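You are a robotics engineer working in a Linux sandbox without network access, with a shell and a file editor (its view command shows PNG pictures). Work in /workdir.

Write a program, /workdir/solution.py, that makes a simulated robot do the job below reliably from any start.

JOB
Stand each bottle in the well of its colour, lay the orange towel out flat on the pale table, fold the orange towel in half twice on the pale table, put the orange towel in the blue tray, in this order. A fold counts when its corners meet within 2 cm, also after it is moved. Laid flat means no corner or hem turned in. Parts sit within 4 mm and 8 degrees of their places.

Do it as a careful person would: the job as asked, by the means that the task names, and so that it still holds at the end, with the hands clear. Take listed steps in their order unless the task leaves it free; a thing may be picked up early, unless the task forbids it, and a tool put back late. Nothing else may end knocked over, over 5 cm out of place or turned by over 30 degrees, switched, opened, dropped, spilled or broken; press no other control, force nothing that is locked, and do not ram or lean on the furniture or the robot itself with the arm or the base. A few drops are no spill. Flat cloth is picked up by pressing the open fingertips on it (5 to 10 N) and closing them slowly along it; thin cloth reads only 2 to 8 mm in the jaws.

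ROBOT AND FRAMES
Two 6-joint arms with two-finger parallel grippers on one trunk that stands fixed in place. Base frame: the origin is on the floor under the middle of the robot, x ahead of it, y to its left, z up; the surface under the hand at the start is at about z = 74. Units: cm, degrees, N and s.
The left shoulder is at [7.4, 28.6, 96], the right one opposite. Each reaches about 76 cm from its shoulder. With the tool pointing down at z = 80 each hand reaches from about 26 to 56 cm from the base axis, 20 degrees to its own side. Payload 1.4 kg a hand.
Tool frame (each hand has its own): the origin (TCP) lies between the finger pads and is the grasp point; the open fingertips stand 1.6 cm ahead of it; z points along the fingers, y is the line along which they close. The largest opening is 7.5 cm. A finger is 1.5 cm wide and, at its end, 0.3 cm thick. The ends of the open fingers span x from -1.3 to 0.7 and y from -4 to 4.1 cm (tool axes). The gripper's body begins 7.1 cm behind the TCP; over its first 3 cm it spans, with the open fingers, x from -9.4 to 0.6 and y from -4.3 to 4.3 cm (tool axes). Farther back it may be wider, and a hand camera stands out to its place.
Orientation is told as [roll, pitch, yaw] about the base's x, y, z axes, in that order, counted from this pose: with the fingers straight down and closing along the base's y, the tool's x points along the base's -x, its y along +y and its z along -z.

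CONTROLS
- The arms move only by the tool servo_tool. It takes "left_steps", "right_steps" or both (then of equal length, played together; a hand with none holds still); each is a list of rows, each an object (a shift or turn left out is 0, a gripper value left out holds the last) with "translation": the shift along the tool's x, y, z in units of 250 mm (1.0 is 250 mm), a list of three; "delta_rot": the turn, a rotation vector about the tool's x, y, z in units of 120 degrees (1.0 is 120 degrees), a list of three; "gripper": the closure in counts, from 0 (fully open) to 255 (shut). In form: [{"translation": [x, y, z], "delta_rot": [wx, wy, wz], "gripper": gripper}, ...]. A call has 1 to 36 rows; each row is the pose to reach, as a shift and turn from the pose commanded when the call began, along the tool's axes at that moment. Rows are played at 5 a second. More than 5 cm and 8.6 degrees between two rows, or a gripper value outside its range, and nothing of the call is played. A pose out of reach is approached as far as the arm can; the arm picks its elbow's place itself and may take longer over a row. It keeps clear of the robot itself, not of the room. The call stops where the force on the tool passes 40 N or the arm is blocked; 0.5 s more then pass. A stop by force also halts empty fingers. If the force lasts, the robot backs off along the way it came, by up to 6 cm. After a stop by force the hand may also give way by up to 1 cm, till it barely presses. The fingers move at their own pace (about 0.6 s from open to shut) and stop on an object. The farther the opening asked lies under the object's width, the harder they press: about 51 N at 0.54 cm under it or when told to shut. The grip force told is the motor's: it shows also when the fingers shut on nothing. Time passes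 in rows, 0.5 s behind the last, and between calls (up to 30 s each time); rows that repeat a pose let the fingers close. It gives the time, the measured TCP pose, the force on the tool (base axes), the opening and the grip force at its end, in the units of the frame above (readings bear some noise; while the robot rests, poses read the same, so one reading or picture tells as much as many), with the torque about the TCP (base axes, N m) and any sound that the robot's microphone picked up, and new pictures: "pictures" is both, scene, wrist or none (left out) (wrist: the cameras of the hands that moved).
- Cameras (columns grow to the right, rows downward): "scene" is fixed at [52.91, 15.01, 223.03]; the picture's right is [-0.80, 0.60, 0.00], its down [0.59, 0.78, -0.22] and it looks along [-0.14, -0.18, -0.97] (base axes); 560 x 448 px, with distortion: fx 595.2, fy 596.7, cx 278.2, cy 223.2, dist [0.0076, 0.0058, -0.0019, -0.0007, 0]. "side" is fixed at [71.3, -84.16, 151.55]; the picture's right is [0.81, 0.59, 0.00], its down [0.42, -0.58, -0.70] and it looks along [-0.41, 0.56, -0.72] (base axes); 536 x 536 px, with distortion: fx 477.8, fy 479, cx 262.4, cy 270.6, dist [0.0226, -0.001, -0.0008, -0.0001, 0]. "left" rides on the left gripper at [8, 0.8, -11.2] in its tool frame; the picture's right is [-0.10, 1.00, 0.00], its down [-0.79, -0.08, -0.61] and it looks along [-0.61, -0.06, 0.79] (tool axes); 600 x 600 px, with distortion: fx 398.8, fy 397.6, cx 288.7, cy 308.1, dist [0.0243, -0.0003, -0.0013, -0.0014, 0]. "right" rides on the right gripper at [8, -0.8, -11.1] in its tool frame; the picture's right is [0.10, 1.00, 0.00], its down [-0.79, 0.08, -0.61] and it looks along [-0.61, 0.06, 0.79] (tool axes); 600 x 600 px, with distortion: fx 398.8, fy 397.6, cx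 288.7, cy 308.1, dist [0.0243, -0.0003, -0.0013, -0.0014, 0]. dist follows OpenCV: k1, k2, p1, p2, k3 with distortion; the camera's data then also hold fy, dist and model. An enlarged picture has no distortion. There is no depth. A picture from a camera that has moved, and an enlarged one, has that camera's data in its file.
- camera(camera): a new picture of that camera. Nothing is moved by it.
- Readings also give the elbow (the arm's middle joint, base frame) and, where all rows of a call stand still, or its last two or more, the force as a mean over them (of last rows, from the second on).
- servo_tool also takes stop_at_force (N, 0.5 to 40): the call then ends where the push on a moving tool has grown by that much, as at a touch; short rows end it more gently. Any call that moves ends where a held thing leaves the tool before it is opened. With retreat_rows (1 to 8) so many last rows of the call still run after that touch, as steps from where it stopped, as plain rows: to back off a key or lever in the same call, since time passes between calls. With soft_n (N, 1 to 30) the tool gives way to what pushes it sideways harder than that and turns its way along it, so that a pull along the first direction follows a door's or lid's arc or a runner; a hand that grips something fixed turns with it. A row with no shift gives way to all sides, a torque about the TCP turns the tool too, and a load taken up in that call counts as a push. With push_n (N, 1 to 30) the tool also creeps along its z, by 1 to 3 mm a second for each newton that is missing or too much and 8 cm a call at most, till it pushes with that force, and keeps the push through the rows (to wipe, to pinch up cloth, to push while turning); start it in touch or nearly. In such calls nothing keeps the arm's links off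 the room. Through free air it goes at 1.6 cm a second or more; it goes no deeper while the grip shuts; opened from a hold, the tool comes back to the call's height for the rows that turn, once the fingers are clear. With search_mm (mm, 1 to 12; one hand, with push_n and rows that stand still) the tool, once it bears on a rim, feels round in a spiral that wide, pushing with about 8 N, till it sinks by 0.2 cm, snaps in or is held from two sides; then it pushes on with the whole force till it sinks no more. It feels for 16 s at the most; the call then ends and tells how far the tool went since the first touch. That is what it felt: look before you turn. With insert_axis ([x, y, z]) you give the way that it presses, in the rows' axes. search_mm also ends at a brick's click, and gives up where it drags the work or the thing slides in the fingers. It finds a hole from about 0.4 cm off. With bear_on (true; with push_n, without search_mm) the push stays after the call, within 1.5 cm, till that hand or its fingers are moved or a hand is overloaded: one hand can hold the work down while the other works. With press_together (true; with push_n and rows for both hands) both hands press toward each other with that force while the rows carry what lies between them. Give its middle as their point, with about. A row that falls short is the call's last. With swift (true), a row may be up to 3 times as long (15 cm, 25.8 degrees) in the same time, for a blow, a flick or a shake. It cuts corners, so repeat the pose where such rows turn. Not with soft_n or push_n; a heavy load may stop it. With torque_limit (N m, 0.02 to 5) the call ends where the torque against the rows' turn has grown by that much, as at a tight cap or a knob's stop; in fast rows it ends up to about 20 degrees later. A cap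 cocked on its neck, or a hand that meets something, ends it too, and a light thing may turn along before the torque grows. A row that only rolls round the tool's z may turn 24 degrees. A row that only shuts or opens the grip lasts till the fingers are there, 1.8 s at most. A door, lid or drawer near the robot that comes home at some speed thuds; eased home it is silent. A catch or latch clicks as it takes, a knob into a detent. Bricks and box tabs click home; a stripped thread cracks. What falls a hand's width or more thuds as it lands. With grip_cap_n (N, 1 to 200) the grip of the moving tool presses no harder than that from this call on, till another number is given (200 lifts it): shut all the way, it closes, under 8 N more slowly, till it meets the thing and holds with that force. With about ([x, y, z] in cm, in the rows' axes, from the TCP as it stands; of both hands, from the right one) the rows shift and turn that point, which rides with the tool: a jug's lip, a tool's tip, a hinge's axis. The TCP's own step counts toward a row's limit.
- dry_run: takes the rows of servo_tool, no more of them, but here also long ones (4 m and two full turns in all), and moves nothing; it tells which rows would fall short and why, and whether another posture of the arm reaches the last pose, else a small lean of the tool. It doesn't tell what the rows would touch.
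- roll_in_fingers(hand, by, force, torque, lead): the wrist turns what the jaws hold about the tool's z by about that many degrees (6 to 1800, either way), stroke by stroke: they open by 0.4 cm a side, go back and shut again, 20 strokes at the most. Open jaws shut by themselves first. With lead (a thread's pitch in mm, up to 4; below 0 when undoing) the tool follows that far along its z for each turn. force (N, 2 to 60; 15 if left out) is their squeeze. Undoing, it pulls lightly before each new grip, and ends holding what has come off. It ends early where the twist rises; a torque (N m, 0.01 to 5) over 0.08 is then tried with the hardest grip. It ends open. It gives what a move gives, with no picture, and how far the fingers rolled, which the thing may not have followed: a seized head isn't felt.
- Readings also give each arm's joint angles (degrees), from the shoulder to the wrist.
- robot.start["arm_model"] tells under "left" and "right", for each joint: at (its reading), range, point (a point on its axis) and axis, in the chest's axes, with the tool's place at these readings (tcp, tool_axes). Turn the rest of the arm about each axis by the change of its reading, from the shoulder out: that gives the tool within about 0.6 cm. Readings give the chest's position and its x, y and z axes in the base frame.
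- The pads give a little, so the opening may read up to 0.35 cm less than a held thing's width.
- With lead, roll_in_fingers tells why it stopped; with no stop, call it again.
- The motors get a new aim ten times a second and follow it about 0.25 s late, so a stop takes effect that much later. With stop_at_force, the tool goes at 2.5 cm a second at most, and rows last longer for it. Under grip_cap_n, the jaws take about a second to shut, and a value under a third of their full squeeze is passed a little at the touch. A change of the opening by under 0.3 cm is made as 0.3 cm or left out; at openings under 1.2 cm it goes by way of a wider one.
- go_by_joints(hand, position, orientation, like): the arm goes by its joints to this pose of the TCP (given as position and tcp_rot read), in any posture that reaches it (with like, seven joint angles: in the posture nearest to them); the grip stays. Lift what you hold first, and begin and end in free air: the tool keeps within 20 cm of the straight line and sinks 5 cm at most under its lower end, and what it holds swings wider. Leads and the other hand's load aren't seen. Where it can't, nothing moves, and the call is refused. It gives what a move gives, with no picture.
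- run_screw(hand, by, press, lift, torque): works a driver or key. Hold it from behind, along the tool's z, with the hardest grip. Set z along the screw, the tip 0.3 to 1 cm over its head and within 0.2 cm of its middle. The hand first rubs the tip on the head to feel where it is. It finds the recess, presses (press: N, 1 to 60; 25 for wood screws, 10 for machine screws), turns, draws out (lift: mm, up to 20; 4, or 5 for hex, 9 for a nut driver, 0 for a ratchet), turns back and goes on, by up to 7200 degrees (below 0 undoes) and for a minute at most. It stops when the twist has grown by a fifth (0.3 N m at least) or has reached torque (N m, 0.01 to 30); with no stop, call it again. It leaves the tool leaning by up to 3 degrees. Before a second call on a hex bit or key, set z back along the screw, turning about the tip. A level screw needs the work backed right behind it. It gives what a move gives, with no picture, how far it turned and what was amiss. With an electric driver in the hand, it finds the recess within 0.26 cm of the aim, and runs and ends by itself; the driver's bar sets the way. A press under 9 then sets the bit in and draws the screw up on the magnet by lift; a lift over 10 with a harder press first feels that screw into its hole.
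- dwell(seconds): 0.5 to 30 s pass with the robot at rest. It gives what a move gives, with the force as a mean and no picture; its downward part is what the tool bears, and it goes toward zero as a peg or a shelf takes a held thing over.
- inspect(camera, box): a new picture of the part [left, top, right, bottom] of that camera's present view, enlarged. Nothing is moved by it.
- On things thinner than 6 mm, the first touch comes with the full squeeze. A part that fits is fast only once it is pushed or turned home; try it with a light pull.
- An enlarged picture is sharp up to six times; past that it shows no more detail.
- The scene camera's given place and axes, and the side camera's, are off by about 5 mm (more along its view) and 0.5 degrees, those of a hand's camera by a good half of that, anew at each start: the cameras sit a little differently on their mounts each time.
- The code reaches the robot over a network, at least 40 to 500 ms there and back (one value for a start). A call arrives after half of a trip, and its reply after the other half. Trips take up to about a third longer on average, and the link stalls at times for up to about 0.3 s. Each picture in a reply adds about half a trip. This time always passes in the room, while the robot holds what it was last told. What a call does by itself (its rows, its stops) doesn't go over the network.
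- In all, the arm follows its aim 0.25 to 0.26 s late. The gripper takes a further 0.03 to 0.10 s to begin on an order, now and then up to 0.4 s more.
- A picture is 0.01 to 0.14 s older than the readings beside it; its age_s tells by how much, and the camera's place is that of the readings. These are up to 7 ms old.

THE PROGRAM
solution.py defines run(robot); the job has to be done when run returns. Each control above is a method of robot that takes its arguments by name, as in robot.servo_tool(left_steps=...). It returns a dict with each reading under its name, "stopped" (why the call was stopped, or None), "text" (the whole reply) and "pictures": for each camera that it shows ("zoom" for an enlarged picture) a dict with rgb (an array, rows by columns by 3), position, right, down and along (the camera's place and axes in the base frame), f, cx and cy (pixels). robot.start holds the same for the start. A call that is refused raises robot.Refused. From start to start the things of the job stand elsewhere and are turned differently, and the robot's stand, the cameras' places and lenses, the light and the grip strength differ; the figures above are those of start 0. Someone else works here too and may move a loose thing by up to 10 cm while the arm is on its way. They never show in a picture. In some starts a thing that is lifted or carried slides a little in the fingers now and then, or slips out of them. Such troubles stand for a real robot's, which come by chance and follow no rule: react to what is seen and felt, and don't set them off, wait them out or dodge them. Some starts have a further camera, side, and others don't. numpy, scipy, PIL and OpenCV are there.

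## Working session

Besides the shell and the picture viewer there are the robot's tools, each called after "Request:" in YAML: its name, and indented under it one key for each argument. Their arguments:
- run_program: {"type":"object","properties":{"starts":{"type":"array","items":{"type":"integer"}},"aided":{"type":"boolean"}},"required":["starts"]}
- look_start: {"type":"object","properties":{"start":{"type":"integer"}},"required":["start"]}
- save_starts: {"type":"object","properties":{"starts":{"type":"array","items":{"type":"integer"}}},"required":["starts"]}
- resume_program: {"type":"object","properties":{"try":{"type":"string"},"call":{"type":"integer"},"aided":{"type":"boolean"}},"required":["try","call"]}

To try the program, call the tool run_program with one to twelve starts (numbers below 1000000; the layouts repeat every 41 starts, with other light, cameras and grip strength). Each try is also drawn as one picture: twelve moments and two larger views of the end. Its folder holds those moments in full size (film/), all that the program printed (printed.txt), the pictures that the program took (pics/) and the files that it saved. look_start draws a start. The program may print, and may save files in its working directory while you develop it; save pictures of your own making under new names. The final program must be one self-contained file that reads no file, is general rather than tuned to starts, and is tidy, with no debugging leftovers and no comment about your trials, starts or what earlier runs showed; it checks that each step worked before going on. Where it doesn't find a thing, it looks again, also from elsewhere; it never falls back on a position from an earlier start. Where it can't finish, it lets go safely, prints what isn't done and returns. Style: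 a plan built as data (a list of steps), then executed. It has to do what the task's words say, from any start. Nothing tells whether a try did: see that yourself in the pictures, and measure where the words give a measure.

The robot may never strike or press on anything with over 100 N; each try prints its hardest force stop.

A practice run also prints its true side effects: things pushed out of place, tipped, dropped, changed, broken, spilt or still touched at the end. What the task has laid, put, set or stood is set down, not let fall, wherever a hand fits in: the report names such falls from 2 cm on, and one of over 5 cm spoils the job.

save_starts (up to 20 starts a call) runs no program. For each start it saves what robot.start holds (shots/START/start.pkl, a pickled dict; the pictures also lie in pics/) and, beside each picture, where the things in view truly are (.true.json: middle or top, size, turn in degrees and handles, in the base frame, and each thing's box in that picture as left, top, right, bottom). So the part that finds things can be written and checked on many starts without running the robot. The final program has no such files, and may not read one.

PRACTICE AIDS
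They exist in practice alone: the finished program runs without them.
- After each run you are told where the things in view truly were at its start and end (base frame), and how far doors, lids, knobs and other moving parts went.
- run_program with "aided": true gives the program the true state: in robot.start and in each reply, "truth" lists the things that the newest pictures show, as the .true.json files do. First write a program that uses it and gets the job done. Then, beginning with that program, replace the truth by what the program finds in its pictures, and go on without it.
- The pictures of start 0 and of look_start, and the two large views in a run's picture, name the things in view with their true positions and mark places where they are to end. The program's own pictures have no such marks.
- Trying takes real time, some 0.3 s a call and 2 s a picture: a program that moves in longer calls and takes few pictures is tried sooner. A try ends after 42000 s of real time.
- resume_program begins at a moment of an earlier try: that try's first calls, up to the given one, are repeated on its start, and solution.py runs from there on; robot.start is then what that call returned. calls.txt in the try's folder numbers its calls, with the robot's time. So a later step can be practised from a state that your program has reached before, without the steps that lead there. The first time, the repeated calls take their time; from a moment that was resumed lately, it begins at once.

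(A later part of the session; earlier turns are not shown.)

```bash
cd /workdir
python3 - <<'E'
import sys;sys.path.insert(0,'/workdir/dev')
from ed import *
# ---- p4
fn('p4_see','bottle_mask','''def fit_bottle(view, colour, holder, region, fit, barred=False):
    """The misfit and the pose that fit gives for a bottle within the hull of some points.

    Its label cuts a bottle's picture in pieces, but not every piece nearby need be one of them.
    """
    mask = coloured(view, colour) & (hull_mask(view.rgb.shape, view.pixel(region)) > barred)
    well = holder.wells[colour]
    scale = view.K[0, 0] / norm(placed(holder.pose, well) - view.pose.p)
    ring = np.vstack([well + circle(2.7), well + rectangle(4, 5.6) - 2.5 * UP])
    mask &= (~hull_mask(mask.shape, view.pixel(placed(holder.pose, ring)))
             | morph(mask, cv2.MORPH_OPEN, int(np.ceil(0.33 * scale))))
    scale = view.K[0, 0] / norm(np.mean(region, axis=0) - view.pose.p)
    parts = patches(mask, 0.25 * scale ** 2)
    if not parts or parts[0].sum() < 2 * scale ** 2:
        raise Trouble(f"the {colour} bottle is not in sight")
    apart = cv2.distanceTransform((~parts[0]).astype(np.uint8), cv2.DIST_L2, 3) / scale
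    parts = sorted((part for part in parts if apart[part].min() < 3.8), key=lambda part: apart[part].min())
    masks = np.cumsum(parts, axis=0) > 0
    fits = [fit(mask) for mask in masks]
    best = np.argmin([misfit - mask.sum() / masks[-1].sum() for mask, (misfit, _) in zip(masks, fits)])
    dbg("pieces", colour, [round(float(fit[0]), 2) for fit in fits], best)  #dbg
    if fits[best][0] > 0.65:
        raise Trouble(f"the {colour} bottle cannot be made out")
    return fits[best][1]
''')
sub('p4_see','"""The misfit and the pose that fit gives for a bottle within','"""The pose that fit gives for a bottle within')
fn('p4_see','find_bottle','''def find_bottle(room, colour, view):
    """The pose of a bottle: its origin is the middle of its bottom, and z points to its cap."""
    others = np.any([coloured(view, other) for other in COLOURS if other != colour], axis=0)

    def fit(mask):
        pixels = np.argwhere(mask)[:, ::-1]
        foot, trace = view.point(pixels.mean(0), BOARD_Z + 3.8), view.point(pixels, TABLE_Z + BOTTLE_RADIUS)
        along = bearing(np.linalg.eigh(np.cov(trace.T))[1][:, 2])
        foot, spot = (at_height(point, room.ground(point)) for point in (foot, trace.mean(0)))
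        guesses = [frame(foot, 0), lying_pose(spot, along), lying_pose(spot, along + 180)]
        pose = min((refit_bottle(view, mask, guess, others) for guess in guesses), key=itemgetter(0))[1]
        level = room.ground(placed(pose, 3 * UP)) + BOTTLE_RADIUS * (not stands(pose))
        return refit_bottle(view, mask, Pose(at_height(pose.p, level), pose.R), others)

    if shows_seated(view, room, colour):
        return room.over_well(colour, -WELL_DEPTH)
    region = placed(room.wall, rectangle(90, 100) + [0, -50.1, 2])
    pose = fit_bottle(view, colour, room.holder, region, fit, broad_patches(view, "pale blue"))
    dbg("bottle", colour, pose.p, pose.R[:, 2])  #dbg
    return pose
''')
sub('p4_see','''for facing in (0, yaw, yaw + 90)), key=lambda fit: fit[0])''','''for facing in (0, yaw, yaw + 90)), key=itemgetter(0))''')
sub('p4_see','key=lambda candidate: candidate[0])','key=itemgetter(0))')
# ---- p5
sub('p5_bottles','''def search_table(rig, room):''','''def view_of(rig, room, points):
    """A scene view of some points, with the arms out of the way."""
    raise_hands(rig, room.obstacles())
    clear_view(rig, points[points[:, 0] > 16], room.obstacles())
    return rig.look(points)


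def views_from_elsewhere(rig, room):
    """Views of the table from each hand's camera, as its raised arm swings in from its own side."""
    raise_hands(rig, room.obstacles())
    for hand, side in HANDS.items():
        make_way(rig, opposite(hand), room.obstacles())
        for facing in (20, -15, -50):
            pose = forward(hand, [side * facing, -12, 100, 72, 0, 0])
            if clearance(hand, pose, room.obstacles()) > 2:
                approach(rig, {hand: pose}, room.obstacles(), rest=1)
                yield rig.hand_view(hand)


def first_found(find, *series):
    """What find makes of the first view that serves, in one series of views after the other."""
    reason = None
    for view in itertools.chain(*series):
        try:
            return find(view)
        except Trouble as trouble:
            dbg("NOT FOUND", trouble)  #dbg
            reason = reason or trouble
    raise Trouble(reason)


def closer_views_of_holder(rig, room):
    if room.holder:
        yield view_of(rig, room, room.holder.pose.p + circle(21))
    yield view_of(rig, room, first_found(find_holder, views_from_elsewhere(rig, room)).pose.p + circle(21))


def search_table(rig, room):''')
sub('p5_bottles','''    if not len(things):
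        raise Trouble("the bottles are not in sight")
    return (things[:, None] + circle(5, count=8)).reshape(-1, 3)''','''    return (things[:, None] + circle(5, count=8)).reshape(-1, 3) if len(things) else BENCH.corners()''')
sub('p5_bottles','''    clear_view(rig, extent[extent[:, 0] > 16], room.obstacles())
    view = rig.look(extent)
    room.bottles = {}
    room.holder = find_holder(view)
    room.board = find_board(view, room.holder)
''','''    view = view_of(rig, room, extent)
    room.holder = first_found(find_holder, [view], closer_views_of_holder(rig, room))
    room.board, room.bottles = find_board(view, room.holder), {}
''')
sub('p5_bottles','find_bottle(view, room, colour)','find_bottle(room, colour, view)')
fn('p5_bottles','see_bottle','''def see_bottle(view, room, colour):
    """The pose of a resting bottle in a hand camera's view."""
    guess = room.bottles[colour]
    region = np.vstack([circle(BOTTLE_RADIUS + 3, z) for z in (-2, BOTTLE_HEIGHT + 2)])
    others = [morph(coloured(view, other), cv2.MORPH_OPEN, 7) for other in COLOURS if other != colour]
    others, blank = np.any(others, axis=0), colourless(view)
    seen = fit_bottle(view, colour, room.holder, placed(guess, region),
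                      lambda mask: refit_bottle(view, mask, guess, others | blank & ~mask))
    dbg("before grip", colour, seen.p - guess.p)  #dbg
    return seen
''')
sub('p5_bottles','misfit, seen = see_bottle(','seen = see_bottle(')
sub('p5_bottles','if misfit > 0.6 or norm(seen.p - bottle.p) > 3','if norm(seen.p - bottle.p) > 3')
sub('p5_bottles','''    for _ in range(4):
        if colour not in room.bottles:
            raise Trouble(f"the {colour} bottle is not in sight")
        if stands(room.bottles[colour]):''','''    for _ in range(4):
        if colour not in room.bottles:
            room.bottles[colour] = first_found(partial(find_bottle, room, colour), views_from_elsewhere(rig, room))
        if room.seated(colour):
            return
        if stands(room.bottles[colour]):''')
E
sed -i 's/key=lambda plan: plan\[0\]/key=itemgetter(0)/; s/key=lambda pair: pair\[0\]/key=itemgetter(0)/' src/p5_bottles.py src/p8_towel.py; sed -n 1,17p src/p1_base.py; cat dev/ed.py
```

```text
"""Stand five bottles in their wells, then flatten, fold and put away a towel.

All lengths are in cm and all angles in degrees, in the robot's base frame.
The arms are first calibrated against the scene camera, using the grain of the table.
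run() then builds the plan as a list of steps and carries it out, checking each step.
"""
import contextlib
import itertools
from collections import Counter, namedtuple
from functools import partial

import cv2
import numpy as np
from scipy.ndimage import gaussian_filter1d, minimum_filter1d
from scipy.optimize import least_squares, linear_sum_assignment
from scipy.spatial.transform import Rotation

import re
def sub(f,a,b):
    p='/workdir/src/'+f+'.py';s=open(p).read();assert s.count(a)==1,(f,a,s.count(a));open(p,'w').write(s.replace(a,b))
def fn(f,name,new):
    p='/workdir/src/'+f+'.py';s=open(p).read();m=re.search(r'^def %s\(.*?\n\n\n'%name,s,re.S|re.M);assert m,name
    open(p,'w').write(s[:m.start()]+(new.strip('\n')+'\n\n\n' if new else '')+s[m.end():])
```

```bash
cd /workdir && python3 - <<'E'
import sys;sys.path.insert(0,'/workdir/dev')
from ed import *
sub('p1_base','from functools import partial\n','from functools import partial\nfrom operator import itemgetter\n')
fn('p7_cloth','pinch_cloth','''def pinch_cloth(rig, pinches, poses, obstacles, thickness=EMPTY_JAWS):
    """Pinch up cloth of at least this thickness; gives where each hand's inner finger came down on it."""
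    rig.travel({hand: [shifted(pose, z * UP) for z in (2.8, 1.6, 0.9, 0.4, 0)] for hand, pose in poses.items()},
               loaded=True)
    pinned = {hand: pinches[hand].anchor + rig.arms[hand].pose.p - pose.p for hand, pose in poses.items()}
    for hand, pose in poses.items():
        gather(rig, hand, pinches[hand], pose)
    dbg("dragged", [rig.arms[h].tip - pinned[h] for h in poses], [rig.arms[h].opening for h in poses])  #dbg
    if min(rig.arms[hand].opening for hand in poses) < thickness:
        let_go(rig, {hand: -heading(pinches[hand].inward) for hand in poses}, obstacles)
        raise Trouble("a pinch missed the cloth, or a layer of it")
    rig.travel({hand: [Pose(rig.arms[hand].pose.p + 3.5 * UP, pose.R)]
                for hand, pose in poses.items()}, speed=8)
    check_hold(rig, poses)
    return pinned
''')
P='p8_towel'
fn(P,'survey_tray','''def see_tray(rig, view):
    return find_tray(view, behind_arms(rig, view.table_points()))
''')
fn(P,'survey_towel','''def survey_towel(rig, room):
    """With the arms out of the way, find the tray and the towel's outline, and check the bottles."""
    raise_hands(rig, room.obstacles())
    clear_view(rig, np.vstack([*WORK_AREA.points(), placed(room.holder.pose, WELLS + 5 * UP)]),
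               room.obstacles())
    whole, hidden = rig.look(TABLE.corners()), partial(behind_arms, rig)
    if not all(shows_seated(whole, room, colour) for colour in filter(room.seated, COLOURS)):
        dbg("RESURVEY")  #dbg
        room.bottles = {}
        survey_bench(rig, room)
    with contextlib.suppress(Trouble):
        room.tray = first_found(partial(see_tray, rig), [whole], views_from_elsewhere(rig, room))
    rough = first_found(partial(find_towel, hidden=hidden), [whole], views_from_elsewhere(rig, room))
    view = view_of(rig, room, np.vstack([rough.points[::8] + way for way in circle(3, count=8)]))
    room.towel = find_towel(view, hidden, room.layers * LAYER)
    room.top = find_top(view, room.towel, room.layers * LAYER)
    if room.under is not None:
        measure_fold(room)
    dbg_towel(room)  #dbg
''')
sub(P,'''    survey_tray(rig, room)
    if not tray_is_at(room, tray, 2):''','''    with contextlib.suppress(Trouble):
        room.tray = see_tray(rig, rig.look(TABLE.corners()))
    if not tray_is_at(room, tray, 2):''')
sub(P,'rig.set_jaws([hand], 2.5, rest=1, loaded=True)','rig.set_jaws([hand], 3.4, rest=1, loaded=True)')
fn(P,'take_corners','''def take_corners(rig, room, corners, pinches, then, freedom):
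    """Pinch up all layers at two corners of the towel; gives the hands' poses, and the points that they pinned.

    After a miss, the jaws are tilted otherwise, and in the end less is asked of their reading.
    """
    tilt, thickness = (0, 3, 6, -3)[room.misses % 4], 0.3 * (room.layers - 1) / (1 + room.misses // 2)
    pinches = {hand: pinch._replace(tilt=pinch.tilt + tilt) for hand, pinch in pinches.items()}
    cost, poses = plan_pinches(rig, pinches, room.obstacles(), freedom, then, play=3.3 * freedom)
    dbg("take corners", cost, {h: (yaw_of(p.R).round(), p.R[:, 2]) for h, p in poses.items()})  #dbg
    room.misses += 1
    if np.isinf(cost):
        raise Trouble("the towel's corners are out of reach")
    hover(rig, poses, room.obstacles(), pinches["left"].opening)
    for hand, corner in zip(HANDS, corners):
        confirm_towel(rig, room, hand, at_height(corner, pinches[hand].anchor[2] + 0.8))
    pinned = pinch_cloth(rig, pinches, poses, room.obstacles(), EMPTY_JAWS + thickness)
    room.misses = 0
    dbg_hold(rig)  #dbg
    return poses, pinned
''')
sub(P,'pinch_cloth(rig, {hand: pinch}, poses)','pinch_cloth(rig, {hand: pinch}, poses, room.obstacles())')
sub(P,'room.tries["unfolding"] += room.layers > 1','room.tries["unfolding"] += int(room.gap < np.inf)')
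sub(P,'    room.towel = find_towel(rig.look_around(spot, 26)','    room.towel = room.top = find_towel(rig.look_around(spot, 26)')
sub(P,'''    tips = tips_near(room.towel, spot, 9) + list(room.towel.points[::30])
    if room.layers > 1:
''','''    tips, folded = tips_near(room.towel, spot, 9) + list(room.towel.points[::30]), room.layers > 1
    if folded:
''')
sub(P,'''        if length < ROUGH_DIAGONAL:
''','''        if length < ROUGH_DIAGONAL:
            room.layers = 2 if folded and length < HALF_DIAGONAL else 1
''')
sub(P,'''# How long the towel hangs from a hand that holds it near a corner, and right at one.
ROUGH_DIAGONAL, TRUE_DIAGONAL = 43.5, 47.5''','''# How long the towel hangs from a hand that holds it doubled, near a corner, and right at one.
HALF_DIAGONAL, ROUGH_DIAGONAL, TRUE_DIAGONAL = 37.0, 43.5, 47.5''')
sub(P,'(-0.1, 0.8), -0.3, 0.5)','(0.3, 0.5), -0.05, 0.5)')
sub(P,'''TUNE = dict(depth=5.6, opening=7.4, tilt=15, aside=1.8, taut=0.3, high=10, dabs=())
''','')
sub(P,'''    if min(arm.opening for arm in rig.arms.values()) < 0.3 * (fold.layers - 1):
        raise Trouble("a layer of the towel was left behind")
''','')
fn(P,'is_quartered','''def is_quartered(room):
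    """Whether the towel is folded twice, and does not lie over the tray's rim."""
    return ((has_size(room, WHOLE_WIDTH, QUARTER_LENGTH) or has_size(room, QUARTER_LENGTH, WHOLE_WIDTH))
            and corners_meet(room) and not 0.1 < room.in_tray() < 0.97)
''')
sub(P,'return room.in_tray() == 1 and is_quartered(room)','return room.in_tray() > 0.5 and is_quartered(room)')
fn(P,'before_towel','''def before_towel(room, nearer, aside):
    """The tray's frame if it stands alongside the folded towel, between that and the robot."""
    near = edge_between(*fit_sheet(room.towel).corners[:2])
    return frame(placed(near, [-nearer, aside, 0]), bearing(near.R[:, 0]) - 90)
''')
sub(P,'''Pinch(placed(end, [TUNE["depth"], side * TUNE["aside"], 3.3 * LAYER]), bearing(end.R[:, 0]), TUNE["opening"], TUNE["tilt"])
               for (hand, side), end in zip(HANDS.items(), ends)}''','''Pinch(placed(end, [5.6, 0, 3.3 * LAYER]), bearing(end.R[:, 0]), 7.4, 15)
               for hand, end in zip(HANDS, ends)}''')
fn(P,'tray_is_near','''def cost_of_putting(rig, room, tray, margin):
    """How awkward it is to take the folded towel's ends if the tray stands there, give or take a margin."""
    _, pinches, then = end_pinches(room, tray)
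    obstacles = room.obstacles(but=["tray"]) + [slab(tray, TRAY_SIZE + [2 * margin, 2 * margin, 0], 0.5, 0.8)]
    return plan_pinches(rig, pinches, obstacles, 2, then, play=6.6)[0]


def tray_is_near(rig, room):
    return (is_quartered(room) and tray_is_at(room, before_towel(room, 16, -2), 9)
            and cost_of_putting(rig, room, room.tray, 0) < 14 * (1 + room.tries["ends"]))
''')
fn(P,'fetch_tray','''def fetch_tray(rig, room):
    """Bring the tray to where both hands reach it, or first slide the towel to where that can be done."""
    goals = [before_towel(room, *place) for place in ((15, -2), (17.5, -2), (15.5, -6))]
    costs = [plan_tray_way(room, goal)[0] + cost_of_putting(rig, room, goal, 0.8) for goal in goals]
    room.tries["ends"] += 1
    dbg("fetch", np.array(costs))  #dbg
    if min(costs) < 14 * room.tries["ends"]:
        move_tray(rig, room, goals[np.argmin(costs)])
    elif not has_room(room):
        make_room(rig, room)
    else:
        slide_towel(rig, room, fit_sheet(room.towel).pose, 25 + 2 * (room.tries["ends"] % 3), [(0, 11), (-2, 9)])
''')
sub(P,'''def make_room(rig, room):''','''def has_room(room):
    return spare_room(room, room.tray) > 3.6


def make_room(rig, room):''')
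sub(P,'''    clear_view(rig, rows, room.obstacles())
    view = rig.look(rows)
''','''    view = view_of(rig, room, rows)
''')
sub(P,'''    held, arc = taut_line(rig, poses, pinned, TUNE["taut"])
''','''    held, arc = taut_line(rig, poses, pinned, 0.3)
''')
sub(P,'''    line = Pose(placed(over_tray(room.tray), [TUNE["aside"] + 1, 0, 0]), over_tray(room.tray).R)
    carry(rig, arc(held, [(-1, TUNE["high"] - 1), (-5, TUNE["high"])]) + arc(line, [(5, TUNE["high"])]), obstacles, 0.3, speed=9)
''','''    line = over_tray(room.tray)
    carry(rig, arc(held, [(-1, 9), (-5, 10)]) + arc(line, [(6, 10)]), obstacles, 0.3, speed=9)
''')
sub(P,'[(2.5, 6), (0.5, 3.2), (0, 2.6)]','[(3.5, 6), (1.5, 3.2), (1, 2.6)]')
sub(P,', obstacles, TUNE["dabs"])',', obstacles)')
J='p9_job'
sub(J,'def build_plan():','''def empty_hands(rig, room):
    (recover_bottles if room.held else recover_towel)(rig, room)


def hands_are_clear(rig, room):
    return not room.held and all(arm.opening > 3 and arm.tip[2] > TRAVEL_Z - 3 for arm in rig.arms.values())


def build_plan(rig):''')
sub(J,'''    roomy = Step("make room for the towel", make_room,
                 lambda room: spare_room(room, room.tray) > 3.6, recover_towel, 6)''','''    roomy = Step("make room for the towel", make_room, has_room, recover_towel, 8)''')
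sub(J,'fetch_tray, tray_is_near, recover_towel, 10, quartered)','fetch_tray, partial(tray_is_near, rig),\n                   recover_towel, 16, quartered)')
sub(J,'is_stowed, recover_towel, 8,','is_stowed, recover_towel, 12,')
sub(J,'''    neat = Step("have the corners meet within 2 cm", None, lambda room: room.gap <= FOLD_TOLERANCE, None, 0)
    return [ready, bench, bottles, found, flat, halved, quartered, stowed, tidy, neat]''','''    clear = Step("leave the hands empty and clear", empty_hands, partial(hands_are_clear, rig), empty_hands, 2)
    kept = Step("leave the towel in the tray with its corners within 2 cm", None,
                lambda room: is_stowed(room) and room.gap <= FOLD_TOLERANCE, None, 0)
    return [ready, bench, bottles, found, flat, halved, quartered, stowed, tidy, clear, kept]''')
sub(J,'for step in build_plan():','for step in build_plan(rig):')
sub(J,'except (Trouble, ValueError, cv2.error) as trouble:','except Exception as trouble:')
sub('dbg','class Capped(Exception)','class Capped(BaseException)')
E
cat src/all.py src/pv.py; python3 dev/build.py >/dev/null; sed -i 's/sol.survey_tray=lambda \*a:0/sol.see_tray=lambda *a:room.tray;Rig.look=lambda *a:0/; s/g=before_towel(room);/g=before_towel(room,15,-2);/; s/def sheet/sol.make_room=0\ndef sheet/; s/F.hold=1$/F.hold=1.2;room.layers=4/; s/if a\[0\]==.  carry./if a[0]=="fetch": out.append(str(a[1].round(1)))\n    if a[0]=="  carry"/' dev/w2.py; nproc; seq 0 29 | xargs -P 8 -n 4 python3 dev/w2.py 2>&1 | sort -n | sed 's/ way [^g|]*//g; s/grip/g/g' | cut -c1-150
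```

```text
CAP=800
CAP=700
_put=put_in_tray
def put_in_tray(rig,room):
    global PICS
    PICS=True
    try: _put(rig,room)
    finally: PICS=False
2
0 0 [ 24. -11.] 4.0 | g 0.2 5 1 0 0 12 | ners 2.6 | g 0.2 5 1 0 0 12 66s 13cpu
1 0 [ 23. -14.] 0.0 | g 0.0 0 1 0 0 12 | ners 4.9 carry 6.4 | g 0.0 0 1 0 0 12 66s 12cpu
2 0 [ 24. -13.] -4.0 | g 0.6 5 1 0 8 12 | ners 3.4 | g 0.6 5 1 0 8 12 61s 11cpu
3 0 [ 24. -16.] -4.0 | g 3.2 -5 1 0 0 12 | ners 5.9 carry 7.6 | g 3.2 -5 1 0 0 12 68s 11cpu
4 0 [ 23. -12.] 0.0 | g 0.7 5 1 0 8 12 | ners 2.8 | g 0.6 5 1 0 8 12 66s 12cpu
5 6 [ 23. -15.] 0.0 | g 0.0 0 1 0 0 12 | g 0.0 0 1 0 0 12 | ners 5.9 carry 6.4 | g 0.0 0 1 0 0 12 79s 15cpu
6 4.5 [24. -6.] -4.0 | g 0.2 -5 1 0 0 12 | g 5.3 10 1 0 16 12 | ners 2.4 | g 12.7 -5 1 180 0 7 79s 13cpu
7 0 [ 23. -11.] 0.0 | g 0.0 0 1 0 0 12 | ners 2.8 | g 0.2 5 1 0 0 12 61s 9cpu
8 10 [ 24. -18.] 4.0 | g 0.0 0 1 0 0 12 | g 0.0 0 1 0 0 12 | ners 5.3 carry 6.3 | g 0.0 0 1 0 0 12 77s 17cpu
9 0 [ 23. -18.] 0.0 | g 0.0 0 1 0 0 12 | ners 5.0 carry 6.4 | g 0.0 0 1 0 0 12 64s 13cpu
10 0 [ 23. -10.] 0.0 | g 0.9 5 1 0 0 12 | ners 2.8 | g 0.4 5 1 0 0 12 64s 10cpu
11 0 [ 23. -15.] 0.0 | g 0.0 0 1 0 0 12 | ners 4.9 carry 6.4 | g 0.0 0 1 0 0 12 67s 9cpu
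12 6 [ 24. -12.] -4.0 | g 0.0 0 -1 0 0 12 | g 0.2 5 1 0 0 12 | ners 3.1 | g 0.2 5 1 0 0 12 70s 14cpu
13 0 [ 24. -12.] -4.0 | g 0.0 0 1 0 0 12 | ners 3.1 | g 0.2 5 1 0 0 12 64s 12cpu
14 6 [ 23. -13.] 0.0 | g 0.0 0 -1 0 0 12 | g 0.2 5 1 0 0 12 | ners 3.0 | g 0.2 5 1 0 0 12 70s 14cpu
15 0 [ 23. -12.] 0.0 | g 0.0 0 1 0 0 12 | ners 2.8 | g 0.2 5 1 0 0 12 64s 10cpu
16 0 [23. -6.] 0.0 | g 1.0 5 1 0 8 12 | ners 2.1 | g 3.7 10 1 0 16 12 62s 13cpu
17 0 [23. -5.] 0.0 | g 2.4 10 1 0 8 12 | ners 1.8 | g 1.9 10 1 0 8 12 65s 12cpu
18 0 [ 23. -16.] 0.0 | g 0.0 0 1 0 0 12 | ners 4.9 carry 6.4 | g 0.0 0 1 0 0 12 74s 11cpu
19 0 [23. -4.] 0.0 | g 2.2 5 1 0 8 12 | ners 1.8 | g 5.5 10 1 0 16 12 61s 11cpu
20 6 [ 23. -16.] 0.0 | g 0.0 0 1 0 0 12 | g 0.0 0 1 0 0 12 | ners 4.9 carry 6.4 | g 0.0 0 1 0 0 12 78s 16cpu
21 0 [23. -8.] 0.0 | g 0.7 5 1 0 0 12 | ners 2.8 | g 0.4 5 1 0 0 12 66s 13cpu
22 0 [ 23. -13.] 0.0 | g 0.3 0 1 0 8 12 | ners 3.0 | g 2.0 5 1 0 16 12 62s 11cpu
23 0 [ 24. -20.] -4.0 | g 0.0 0 1 0 0 12 | ners 11.3 carry 12.2 carry 13.5 | g 0.0 0 1 0 0 12 60s 10cpu
24 4.5 [ 23. -19.] 0.0 | g 0.0 0 1 0 0 12 | g 0.0 0 1 0 0 12 | ners 8.9 carry 7.0 carry 13.6 | g 0.0 0 1 0 0 12 79s 14cpu
25 0 [23. -8.] 0.0 | g 0.9 5 1 0 0 12 | ners 2.8 | g 0.6 5 1 0 0 12 62s 12cpu
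26 3 [ 23. -13.] 0.0 | g 0.0 0 -1 0 0 12 | g 0.2 5 1 0 0 12 | ners 3.0 | g 0.2 5 1 0 0 12 74s 12cpu
27 4.5 [25. -4.] -8.0 | g 0.0 0 1 0 0 12 | g 2.9 10 1 0 0 12 | ners 2.5 | g 5.2 5 1 0 -8 12 81s 12cpu
28 0 [23. -8.] 0.0 | g 0.9 5 1 0 0 12 | ners 2.8 | g 0.6 5 1 0 0 12 62s 13cpu
29 7.5 [ 24. -14.] 4.0 | g 0.0 0 1 0 0 12 | g 0.0 0 1 0 0 12 | ners 2.8 | g 0.0 0 1 0 0 12 77s 15cpu
```

```bash
cd /workdir && ls && wc -l src/*.py && cp -r src src_bak081pre && cat dev/build.py && ls dev | head -100
```

```text
dev
pics
runs
shots
solution.py
src
src_bak050
src_bak055
src_bak056
src_bak058
src_bak059
src_bak060
src_bak061
src_bak062
src_bak063
src_bak066
src_bak068
src_bak069
src_bak070
src_bak071
src_bak072
src_bak074
src_bak076
src_bak077
src_bak078
src_bak079
src_bak080
start0
viz
     1 src/all.py
    54 src/cyc.py
    79 src/dbg.py
    22 src/e1.py
    22 src/e2.py
    26 src/e3.py
    74 src/lib0.py
   105 src/old_p6.py
   519 src/p1_base.py
   197 src/p2_reach.py
   150 src/p3_calibrate.py
   322 src/p4_see.py
   376 src/p5_bottles.py
   138 src/p6_towel_see.py
   207 src/p7_cloth.py
   718 src/p8_towel.py
   110 src/p9_job.py
    23 src/pat.py
     7 src/pv.py
    13 src/res.py
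    57 src/t1.py
    14 src/t10.py
    11 src/t11.py
    23 src/t12.py
    29 src/t13.py
     5 src/t14.py
     9 src/t15.py
    19 src/t16.py
     7 src/t17.py
     5 src/t18.py
     5 src/t19.py
    27 src/t2.py
    30 src/t20.py
    26 src/t21.py
    42 src/t22.py
    40 src/t23.py
    38 src/t24.py
    21 src/t25.py
    19 src/t26.py
    19 src/t27.py
    22 src/t28.py
     5 src/t29.py
    40 src/t3.py
    15 src/t30.py
    42 src/t4.py
    40 src/t5.py
    35 src/t6.py
    37 src/t7.py
    19 src/t8.py
    15 src/t9.py
     2 src/tb.py
    29 src/tcommon.py
    18 src/te.py
    30 src/tfold.py
    51 src/tl.py
     6 src/tp.py
     2 src/tt.py
     2 src/tv.py
     2 src/tw.py
     7 src/var.py
  4028 total
import sys,glob,re
src=''.join(open(f).read() for f in sorted(glob.glob('/workdir/src/p[0-9]*.py')))
if sys.argv[1:]==['final']:
    src=''.join(l for l in src.splitlines(True) if not l.rstrip().endswith('#dbg')).rstrip()+'\n'
else:
    open('/workdir/dev/sol.py','w').write(src+'\nimport sys\ndef dbg(*a):\n    if VERBOSE: print(*a)\nVERBOSE=False\ndef dbg_img(*a): pass\ndef dbg_view(*a): pass\ndef dbg_move(*a): pass\nPICS=False\n_true_towel=tuple\ndbg_lowest=dbg_cap=dbg_hold=dbg_side=dbg_towel=dbg_move\ndef truth(n): return None\ndef save_cal(r): pass\nnp.set_printoptions(precision=2,suppress=True,linewidth=200)\n')
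    src+=open('/workdir/src/dbg.py').read()
    for t in sys.argv[1:]: src+=open(f'/workdir/src/{t}.py').read()
compile(src,'solution.py','exec')
open('/workdir/solution.py','w').write(src);print(len(src.splitlines()),'lines')
a.py
b1.py
b7.py
b8.py
build.py
c1.py
c2.py
c3.py
cal.pkl
col.py
common.py
d0.py
d1.py
d2.py
d3.py
d4.py
d5.py
d6.py
d7.py
dry.py
dry2.py
dry3.py
dry4.py
dry5.py
ds
ds.py
e1.py
ed.py
f1.py
f10.py
f11.py
f12.py
f2.py
f3.py
f4.py
f5.py
f7.py
f8.py
f9.py
fake.py
g.py
g1.py
g2.py
g3.py
g4.py
h1.py
h10.py
h11.py
h12.py
h2.py
h3.py
h4.py
h5.py
h6.py
h7.py
h8.py
h9.py
k.sh
kin.py
l.sh
last.sh
lay.py
lg.sh
m.py
mkres.py
mkvar.py
mv.py
p1.py
p2.py
q1.py
s.py
s1.py
s2.py
sn.sh
sol.py
solution_063.py
v.py
w.sh
w1.py
w2.py
w3.py
w4.py
w5.py
w6.py
x1.py
x2.py
x3.py
x4.py
x5.py
x6.py
x7.py
y1.py
z1.py
z2.py
z3.py
```

```bash
cd /workdir && cat src/p5_bottles.py
```

```text
# ---------------------------------------------------------------- bottles

BOTTLE_SQUEEZE = 40
PAD = np.array([0.0, 0.0, 0.8])
YAWS = np.arange(0, 360, 15)

# The hand, the tool's pose in the bottle's frame, the jaws' opening and where the bottle goes.
Transfer = namedtuple("Transfer", "hand grip opening place")
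Held = namedtuple("Held", "hand colour grip")


def joined(a, b):
    """Pose b, given in the frame of pose a, in the base frame."""
    return Pose(a.p + (a.R @ b.p[..., None])[..., 0], a.R @ b.R)


def inverted(pose):
    return Pose(-pose.p @ pose.R, pose.R.T)


def grip_at(height, R):
    return Pose(height * UP - R @ PAD, R)


def aloft(pose):
    return Pose(at_height(pose.p, TRAVEL_Z + 2.5), pose.R)


def view_of(rig, room, points):
    """A scene view of some points, with the arms out of the way."""
    raise_hands(rig, room.obstacles())
    clear_view(rig, points[points[:, 0] > 16], room.obstacles())
    return rig.look(points)


def views_from_elsewhere(rig, room):
    """Views of the table from each hand's camera, as its raised arm swings in from its own side."""
    raise_hands(rig, room.obstacles())
    for hand, side in HANDS.items():
        make_way(rig, opposite(hand), room.obstacles())
        for facing in (20, -15, -50):
            pose = forward(hand, [side * facing, -12, 100, 72, 0, 0])
            if clearance(hand, pose, room.obstacles()) > 2:
                approach(rig, {hand: pose}, room.obstacles(), rest=1)
                yield rig.hand_view(hand)


def first_found(find, *series):
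    """What find makes of the first view that serves, in one series of views after the other."""
    reason = None
    for view in itertools.chain(*series):
        try:
            return find(view)
        except Trouble as trouble:
            dbg("NOT FOUND", trouble)  #dbg
            reason = reason or trouble
    raise Trouble(reason)


def closer_views_of_holder(rig, room):
    if room.holder:
        yield view_of(rig, room, room.holder.pose.p + circle(21))
    yield view_of(rig, room, first_found(find_holder, views_from_elsewhere(rig, room)).pose.p + circle(21))


def search_table(rig, room):
    """Find the wall and the towel; gives points that take in the bottles and their holder."""
    clear_view(rig, Grid((17, -15), (55, 55), 4).points(), room.obstacles())
    view, points = rig.look(TABLE.corners()), TABLE.points()
    room.wall = room.wall or find_wall(view)

    def where(mask):
        return points[morph(mask_from_above(view, mask, TABLE), cv2.MORPH_OPEN, 2)][::7]

    room.cloth = where(coloured(view, "orange") & broad_patches(view, "orange"))
    white = (norm(tint(view)) < 0.12) & (view.rgb[..., 1] * view.balance[1] > 100)
    things = where(np.any([coloured(view, colour) for colour in COLOURS] + [white], axis=0)
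                   & ~broad_patches(view, "pale blue"))
    things = things[np.all((things[:, :2] > [16, -35]) & (things[:, :2] < 72), axis=1)
                    & (local(room.wall, things)[:, 1] < -0.8) & ~behind_arms(rig, things)]
    return (things[:, None] + circle(5, count=8)).reshape(-1, 3) if len(things) else BENCH.corners()


def survey_bench(rig, room):
    """Find the holder, the board and the bottles in a scene view."""
    raise_hands(rig, room.obstacles())
    if len(room.bottles) < len(COLOURS):
        extent = search_table(rig, room)
    else:
        extent = np.vstack([bottle.p + circle(11, count=8) for bottle in room.bottles.values()]
                           + [placed(room.holder.pose, rectangle(34, 16))])
    view = view_of(rig, room, extent)
    room.holder = first_found(find_holder, [view], closer_views_of_holder(rig, room))
    room.board, room.bottles = find_board(view, room.holder), {}
    for colour in COLOURS:
        if not room.held or colour != room.held.colour:
            with contextlib.suppress(Trouble):
                room.bottles[colour] = find_bottle(room, colour, view)


def reach_cost(rig, hand, poses, obstacles, opening):
    """The cost of coming down to these poses from above."""
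    rise = aloft(poses).p - poses.p
    return sum(weight * awkwardness(rig, hand, shifted(poses, share * rise), obstacles, opening)
               for share, weight in ((0, 1), (0.35, 0.2), (1, 0.5)))


def plan_transfer(rig, room, colour, leans, spins, height, places, place_costs=0.0):
    """The cost of the easiest way to take a bottle to one of these places, and that way."""
    obstacles, openings, plans = room.obstacles(but=[colour]), (5.0, 3.8), []
    for hand, lean in itertools.product(HANDS, leans):
        grips = grip_at(height, attitude(spins, lean))
        picks = joined(room.bottles[colour], grips)
        taking = np.array([reach_cost(rig, hand, picks, obstacles, opening) + 5 - opening
                           for opening in openings])
        if np.isinf(taking.min()):
            continue
        ends = joined(places, chosen(grips, 0))
        total = (taking[..., None] + reach_cost(rig, hand, ends, obstacles, 3.9) + place_costs
                 + (norm(inverse(hand, picks)[:, None] - inverse(hand, ends)) / 200) ** 2)
        wide, k, m = np.unravel_index(total.argmin(), total.shape)
        place = joined(chosen(ends, m), inverted(chosen(grips, k)))
        plans.append((total.min() + ((lean - np.median(leans)) / 25) ** 2 + 2 * (hand == "right"),
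                      Transfer(hand, chosen(grips, k), openings[wide], place)))
    return min(plans, key=itemgetter(0), default=(np.inf, None))


def colourless(view):
    """Where a view shows the dark fingers, deep shade or a label."""
    dark = (view.rgb * view.balance).max(-1) < 75
    return morph(dark | (norm(tint(view)) < 0.17), cv2.MORPH_OPEN, 2)


def see_bottle(view, room, colour):
    """The pose of a resting bottle in a hand camera's view."""
    guess = room.bottles[colour]
    region = np.vstack([circle(BOTTLE_RADIUS + 3, z) for z in (-2, BOTTLE_HEIGHT + 2)])
    others = [morph(coloured(view, other), cv2.MORPH_OPEN, 7) for other in COLOURS if other != colour]
    others, blank = np.any(others, axis=0), colourless(view)
    seen = fit_bottle(view, colour, room.holder, placed(guess, region),
                      lambda mask: refit_bottle(view, mask, guess, others | blank & ~mask))
    dbg("before grip", colour, seen.p - guess.p)  #dbg
    return seen


def holds_bottle(rig, room):
    return bool(room.held) and 2.3 < rig.arms[room.held.hand].opening < 3.2


def fetch_bottle(rig, room, colour, transfer):
    """Pick a bottle up and bring it high over its place."""
    hand, bottle = transfer.hand, room.bottles[colour]
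    make_way(rig, opposite(hand), room.obstacles())
    pick = joined(bottle, transfer.grip)
    approach(rig, {hand: aloft(pick)}, room.obstacles(), opening=transfer.opening)
    if not rig.arms[hand].camera.shows(local(aloft(pick), placed(bottle, BOTTLE)), 25).all():
        rig.go(hand, shifted(pick, (5.5 if stands(bottle) else 3.5) * UP))
    seen = see_bottle(rig.hand_view(hand), room, colour)
    pick = joined(seen, transfer.grip)
    gap = clearance(hand, pick, room.obstacles(but=[colour]), transfer.opening)
    if norm(seen.p - bottle.p) > 3 or min(gap + 0.5, rig.arms[hand].slack(pick)) < 0:
        raise Trouble(f"the {colour} bottle is not where it was")
    descend(rig, hand, pick, 0.3)
    rig.set_jaws([hand], 0.0, rest=2, grip_cap_n=BOTTLE_SQUEEZE)
    if rig.arms[hand].opening > 2.9:
        rig.call("dwell", seconds=0.7)
    room.held = Held(hand, colour, joined(inverted(seen), rig.arms[hand].pose))
    if not holds_bottle(rig, room):
        raise Trouble(f"the {hand} hand missed the {colour} bottle")
    del room.bottles[colour]
    rig.go(hand, shifted(pick, 1.5 * UP), aloft(pick))
    approach(rig, {hand: aloft(joined(transfer.place, transfer.grip))}, room.obstacles())


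def held_pose(rig, room):
    if not holds_bottle(rig, room):
        raise Trouble(f"the {room.held.colour} bottle has left the {room.held.hand} hand")
    return joined(rig.arms[room.held.hand].pose, inverted(room.held.grip))


def lower_bottle(rig, room, place, up):
    """Lower the held bottle to the level of a place or to a touch; gives how far it stays above."""
    hand, arm = room.held.hand, rig.arms[room.held.hand]
    above = (held_pose(rig, room).p - place.p) @ up
    for level in np.linspace(above, -0.1, 2 + int(max(above, 0) / 1.6))[1:]:
        stopped = rig.move({hand: [shifted(arm.aim, (level - above) * up)]}, speed=3, loaded=True)
        above = (held_pose(rig, room).p - place.p) @ up
        dbg("lowered", level, local(place, held_pose(rig, room).p))  #dbg
        if above > level + (0.25 if arm.force[2] > 7 else 0.45):
            if not stopped:
                rig.move({hand: [shifted(arm.aim, (above - level - 0.1) * up)]}, loaded=True)
            break
    return above


def release_bottle(rig, room, place):
    hand, room.bottles[room.held.colour] = room.held.hand, place
    rig.set_jaws([hand], 3.9, grip_cap_n=200, loaded=True)
    room.held = None
    rig.move({hand: [shifted(rig.arms[hand].aim, z * UP) for z in (1.5, 4.5)]})
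    raise_hands(rig, room.obstacles(), [hand])


def set_bottle_down(rig, room, place):
    descend(rig, room.held.hand, shifted(joined(place, room.held.grip), 1.2 * UP), 0.5)
    lower_bottle(rig, room, shifted(place, -0.9 * UP), UP)
    release_bottle(rig, room, place)


def sight_well(rig, room):
    """Fit the holder in the hand's camera, from where the hand and its load do not hide the well."""
    hand, colour, _ = room.held
    view, start = rig.hand_view(hand), rig.arms[hand].aim
    shifts = combinations(*[(0, -3, 3, -6, 6, -9, 9)] * 2, (0, 5)).T
    ring = placed(room.over_well(colour, 0), circle(RING_RADIUS))
    load = np.vstack([placed(held_pose(rig, room), BOTTLE), rig.arms[hand].tip])
    rows = view.pixel(ring - shifts[:, None])[..., 1]
    seen = (view.shows(ring - shifts[:, None], 10) & (rows < view.pixel(load)[:, 1].min())).mean(1)
    if seen[0] < 0.6:
        poses = Pose(start.p + shifts, np.tile(start.R, (len(shifts), 1, 1)))
        cost = awkwardness(rig, hand, poses, room.obstacles(), 3.0) + norm(shifts) - 40 * seen
        rig.go(hand, chosen(poses, cost.argmin()))
        view = rig.hand_view(hand)
        rig.go(hand, start)
    room.holder = fit_holder(view, room.holder)


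def insert_bottle(rig, room, colour):
    """Take a standing bottle to its well, and see that it stands there."""
    over_well = partial(room.over_well, colour)
    cost, transfer = plan_transfer(rig, room, colour, range(-50, 51, 10), YAWS, 4.4,
                                   stacked([over_well(-WELL_DEPTH, yaw) for yaw in YAWS]))
    if np.isinf(cost):
        raise Trouble(f"no grip takes the {colour} bottle to its well")
    hand, arm = transfer.hand, rig.arms[transfer.hand]
    facing = bearing(transfer.place.R[:, 0] @ room.holder.pose.R)
    dbg("INSERT", colour, cost, hand, transfer.grip.R[:, 2], transfer.opening)  #dbg
    fetch_bottle(rig, room, colour, transfer)
    sight_well(rig, room)
    descend(rig, hand, joined(over_well(1.2, facing), room.held.grip), 0.5)
    with contextlib.suppress(Trouble):
        room.holder = fit_holder(rig.hand_view(hand), room.holder)
    rig.settle(hand, joined(over_well(0.6, facing), room.held.grip), 0.1)
    dbg("aligned", local(over_well(0), held_pose(rig, room).p))  #dbg
    seat, up = over_well(-WELL_DEPTH), room.holder.pose.R[:, 2]
    if lower_bottle(rig, room, seat, up) > 0.8:
        rig.move({hand: [arm.aim]}, rest=2, push_n=6, search_mm=6,
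                 insert_axis=(-up @ arm.aim.R).tolist())
        dbg("SEARCHED", local(over_well(0), held_pose(rig, room).p))  #dbg
    if local(seat, held_pose(rig, room).p)[2] > 0.8:
        raise Trouble(f"the {colour} bottle does not go into its well")
    release_bottle(rig, room, seat)
    if not shows_seated(rig.hand_view(hand), room, colour):
        survey_bench(rig, room)


def free_places(room, colour, near, upright):
    """Poses in which a bottle can be put down with room around it, and a cost for each."""
    radius = BOTTLE_RADIUS if upright else BOTTLE_HEIGHT / 2
    spots = Grid((23, -6), (52, 56), 3).points().reshape(-1, 3)
    grounds = room.ground(spots[:, None] + circle(radius + 1.2, count=12))
    spots = at_height(spots, grounds[:, 0])
    gap = np.min([box_distance(box, spots + 2 * UP) for box in room.obstacles(but=[colour, "board"])]
                 + [room.off_towel(spots)], axis=0)
    cost = 4 * np.clip(1 - (gap - radius) / 7, 0, 1) ** 2 + (norm(spots - near) / 40) ** 2
    fit = (np.ptp(grounds, axis=1) == 0) & (gap > radius + 1.5)
    spot, yaw = combinations(np.flatnonzero(fit), YAWS[::2]).astype(int)
    if upright:
        return Pose(spots[spot], turn_by(yaw[:, None] * UP)), cost[spot]
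    return lying_pose(spots[spot], yaw), cost[spot]


def park_bottle(rig, room):
    """Put the held bottle down on a free place."""
    (hand, colour, grip), now = room.held, held_pose(rig, room)
    places, costs = free_places(room, colour, now.p, stands(now))
    costs += reach_cost(rig, hand, joined(places, grip), room.obstacles(), 3.9)
    if np.isinf(costs.min()):
        raise Trouble(f"there is no place to put the {colour} bottle down")
    place = chosen(places, costs.argmin())
    approach(rig, {hand: aloft(joined(place, grip))}, room.obstacles())
    set_bottle_down(rig, room, place)


def part_bottles(rig, room, colour):
    """Open the fingers in the groove between a lying bottle and its neighbour."""
    middles = {name: placed(bottle, 3 * UP) for name, bottle in room.bottles.items()
               if not stands(bottle)}
    pair = sorted(middles, key=lambda name: norm(middles[name] - middles[colour]))[:2]
    groove = np.mean([middles[name] for name in pair], axis=0) + 1.05 * UP
    flip, lean = combinations((0, 180), range(-40, 41, 10))
    poses = tip_pose(groove, attitude(bearing(room.bottles[colour].R[:, 2]) + flip, lean))
    costs = {hand: awkwardness(rig, hand, poses, room.obstacles(but=pair), 3.0) + (lean / 25) ** 2
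             for hand in HANDS}
    hand = min(HANDS, key=lambda name: costs[name].min())
    if not 2 < norm(middles[pair[0]] - middles[pair[-1]]) < 4.8 or np.isinf(costs[hand].min()):
        raise Trouble(f"the {colour} bottle lies where no hand can take it")
    pose = chosen(poses, costs[hand].argmin())
    make_way(rig, opposite(hand), room.obstacles())
    approach(rig, {hand: aloft(pose)}, room.obstacles(), opening=0.0)
    descend(rig, hand, shifted(pose, 1.2 * UP), 0.2)
    pose = shifted(rig.arms[hand].aim, -1.2 * UP)
    rig.go(hand, pose, opening=[0, 0, 1.3, 1.7, 2.1, 2.5, 2.9], loaded=True)
    rig.hand_view(hand)  #dbg
    rig.go(hand, aloft(pose))
    survey_bench(rig, room)


def plan_righting(rig, room, colour):
    """How to stand a lying bottle on a free place, or else lay it where that can be done.

    In a tight spot, the hand may take it near either end, and tilt aside as far as the table lets it.
    """
    def best(leans, heights, tilts, places, costs):
        few = np.argsort(costs)[:900]
        return min((plan_transfer(rig, room, colour, sign * leans, np.add(spin, tilts), height,
                                  chosen(places, few), costs[few])
                    for sign, spin in ((1, 0), (-1, 180)) for height in heights), key=itemgetter(0))

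    near = room.bottles[colour].p
    cost, transfer = best(np.arange(36, 61, 6), [4.4], [0], *free_places(room, colour, near, True))
    if cost < 12:
        return cost, transfer
    places, costs = free_places(room, colour, near, False)
    costs += 2 * np.min([reach_cost(rig, hand, joined(places, grip_at(4.4, R)),
                                    room.obstacles(but=[colour]), 5.0) + (hand == "right")
                         for hand in HANDS for R in (attitude(0, 54), attitude(180, -48))], axis=0)
    cost, transfer = best(np.arange(60, 121, 15), [3.0], [0], places, costs)
    if np.isfinite(cost):
        return cost, transfer
    return best(np.arange(36, 145, 6), [1.8, 4.4], [0, 16, -16], places, costs)


def seat_bottle(rig, room, colour):
    """Stand a bottle in its well, by way of other places if it lies."""
    for _ in range(4):
        if colour not in room.bottles:
            room.bottles[colour] = first_found(partial(find_bottle, room, colour), views_from_elsewhere(rig, room))
        if room.seated(colour):
            return
        if stands(room.bottles[colour]):
            insert_bottle(rig, room, colour)
            return
        cost, transfer = plan_righting(rig, room, colour)
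        if np.isinf(cost):
            dbg("PART", colour)  #dbg
            part_bottles(rig, room, colour)
        else:
            dbg("STAND", colour, cost, transfer.hand, transfer.grip.R[:, 2], transfer.opening, transfer.place.p, stands(transfer.place))  #dbg
            fetch_bottle(rig, room, colour, transfer)
            set_bottle_down(rig, room, transfer.place)


def all_seated(room):
    return all(map(room.seated, COLOURS))


def seat_next_bottle(rig, room):
    """A well by the wall comes first, then standing bottles, then those with few neighbours."""
    def rank(colour):
        bottle = room.bottles.get(colour)
        if not bottle:
            return 9
        if local(room.wall, room.over_well(colour, 0).p)[1] > -7.5:
            return -1
        return 0 if stands(bottle) else sum(norm(other.p - bottle.p) < 4.5
                                            for other in room.bottles.values())

    colour = min(itertools.filterfalse(room.seated, COLOURS),
                 key=lambda colour: (room.tries[colour] // 2, rank(colour)))
    room.tries[colour] += 1
    seat_bottle(rig, room, colour)
    if all_seated(room):
        survey_bench(rig, room)
```

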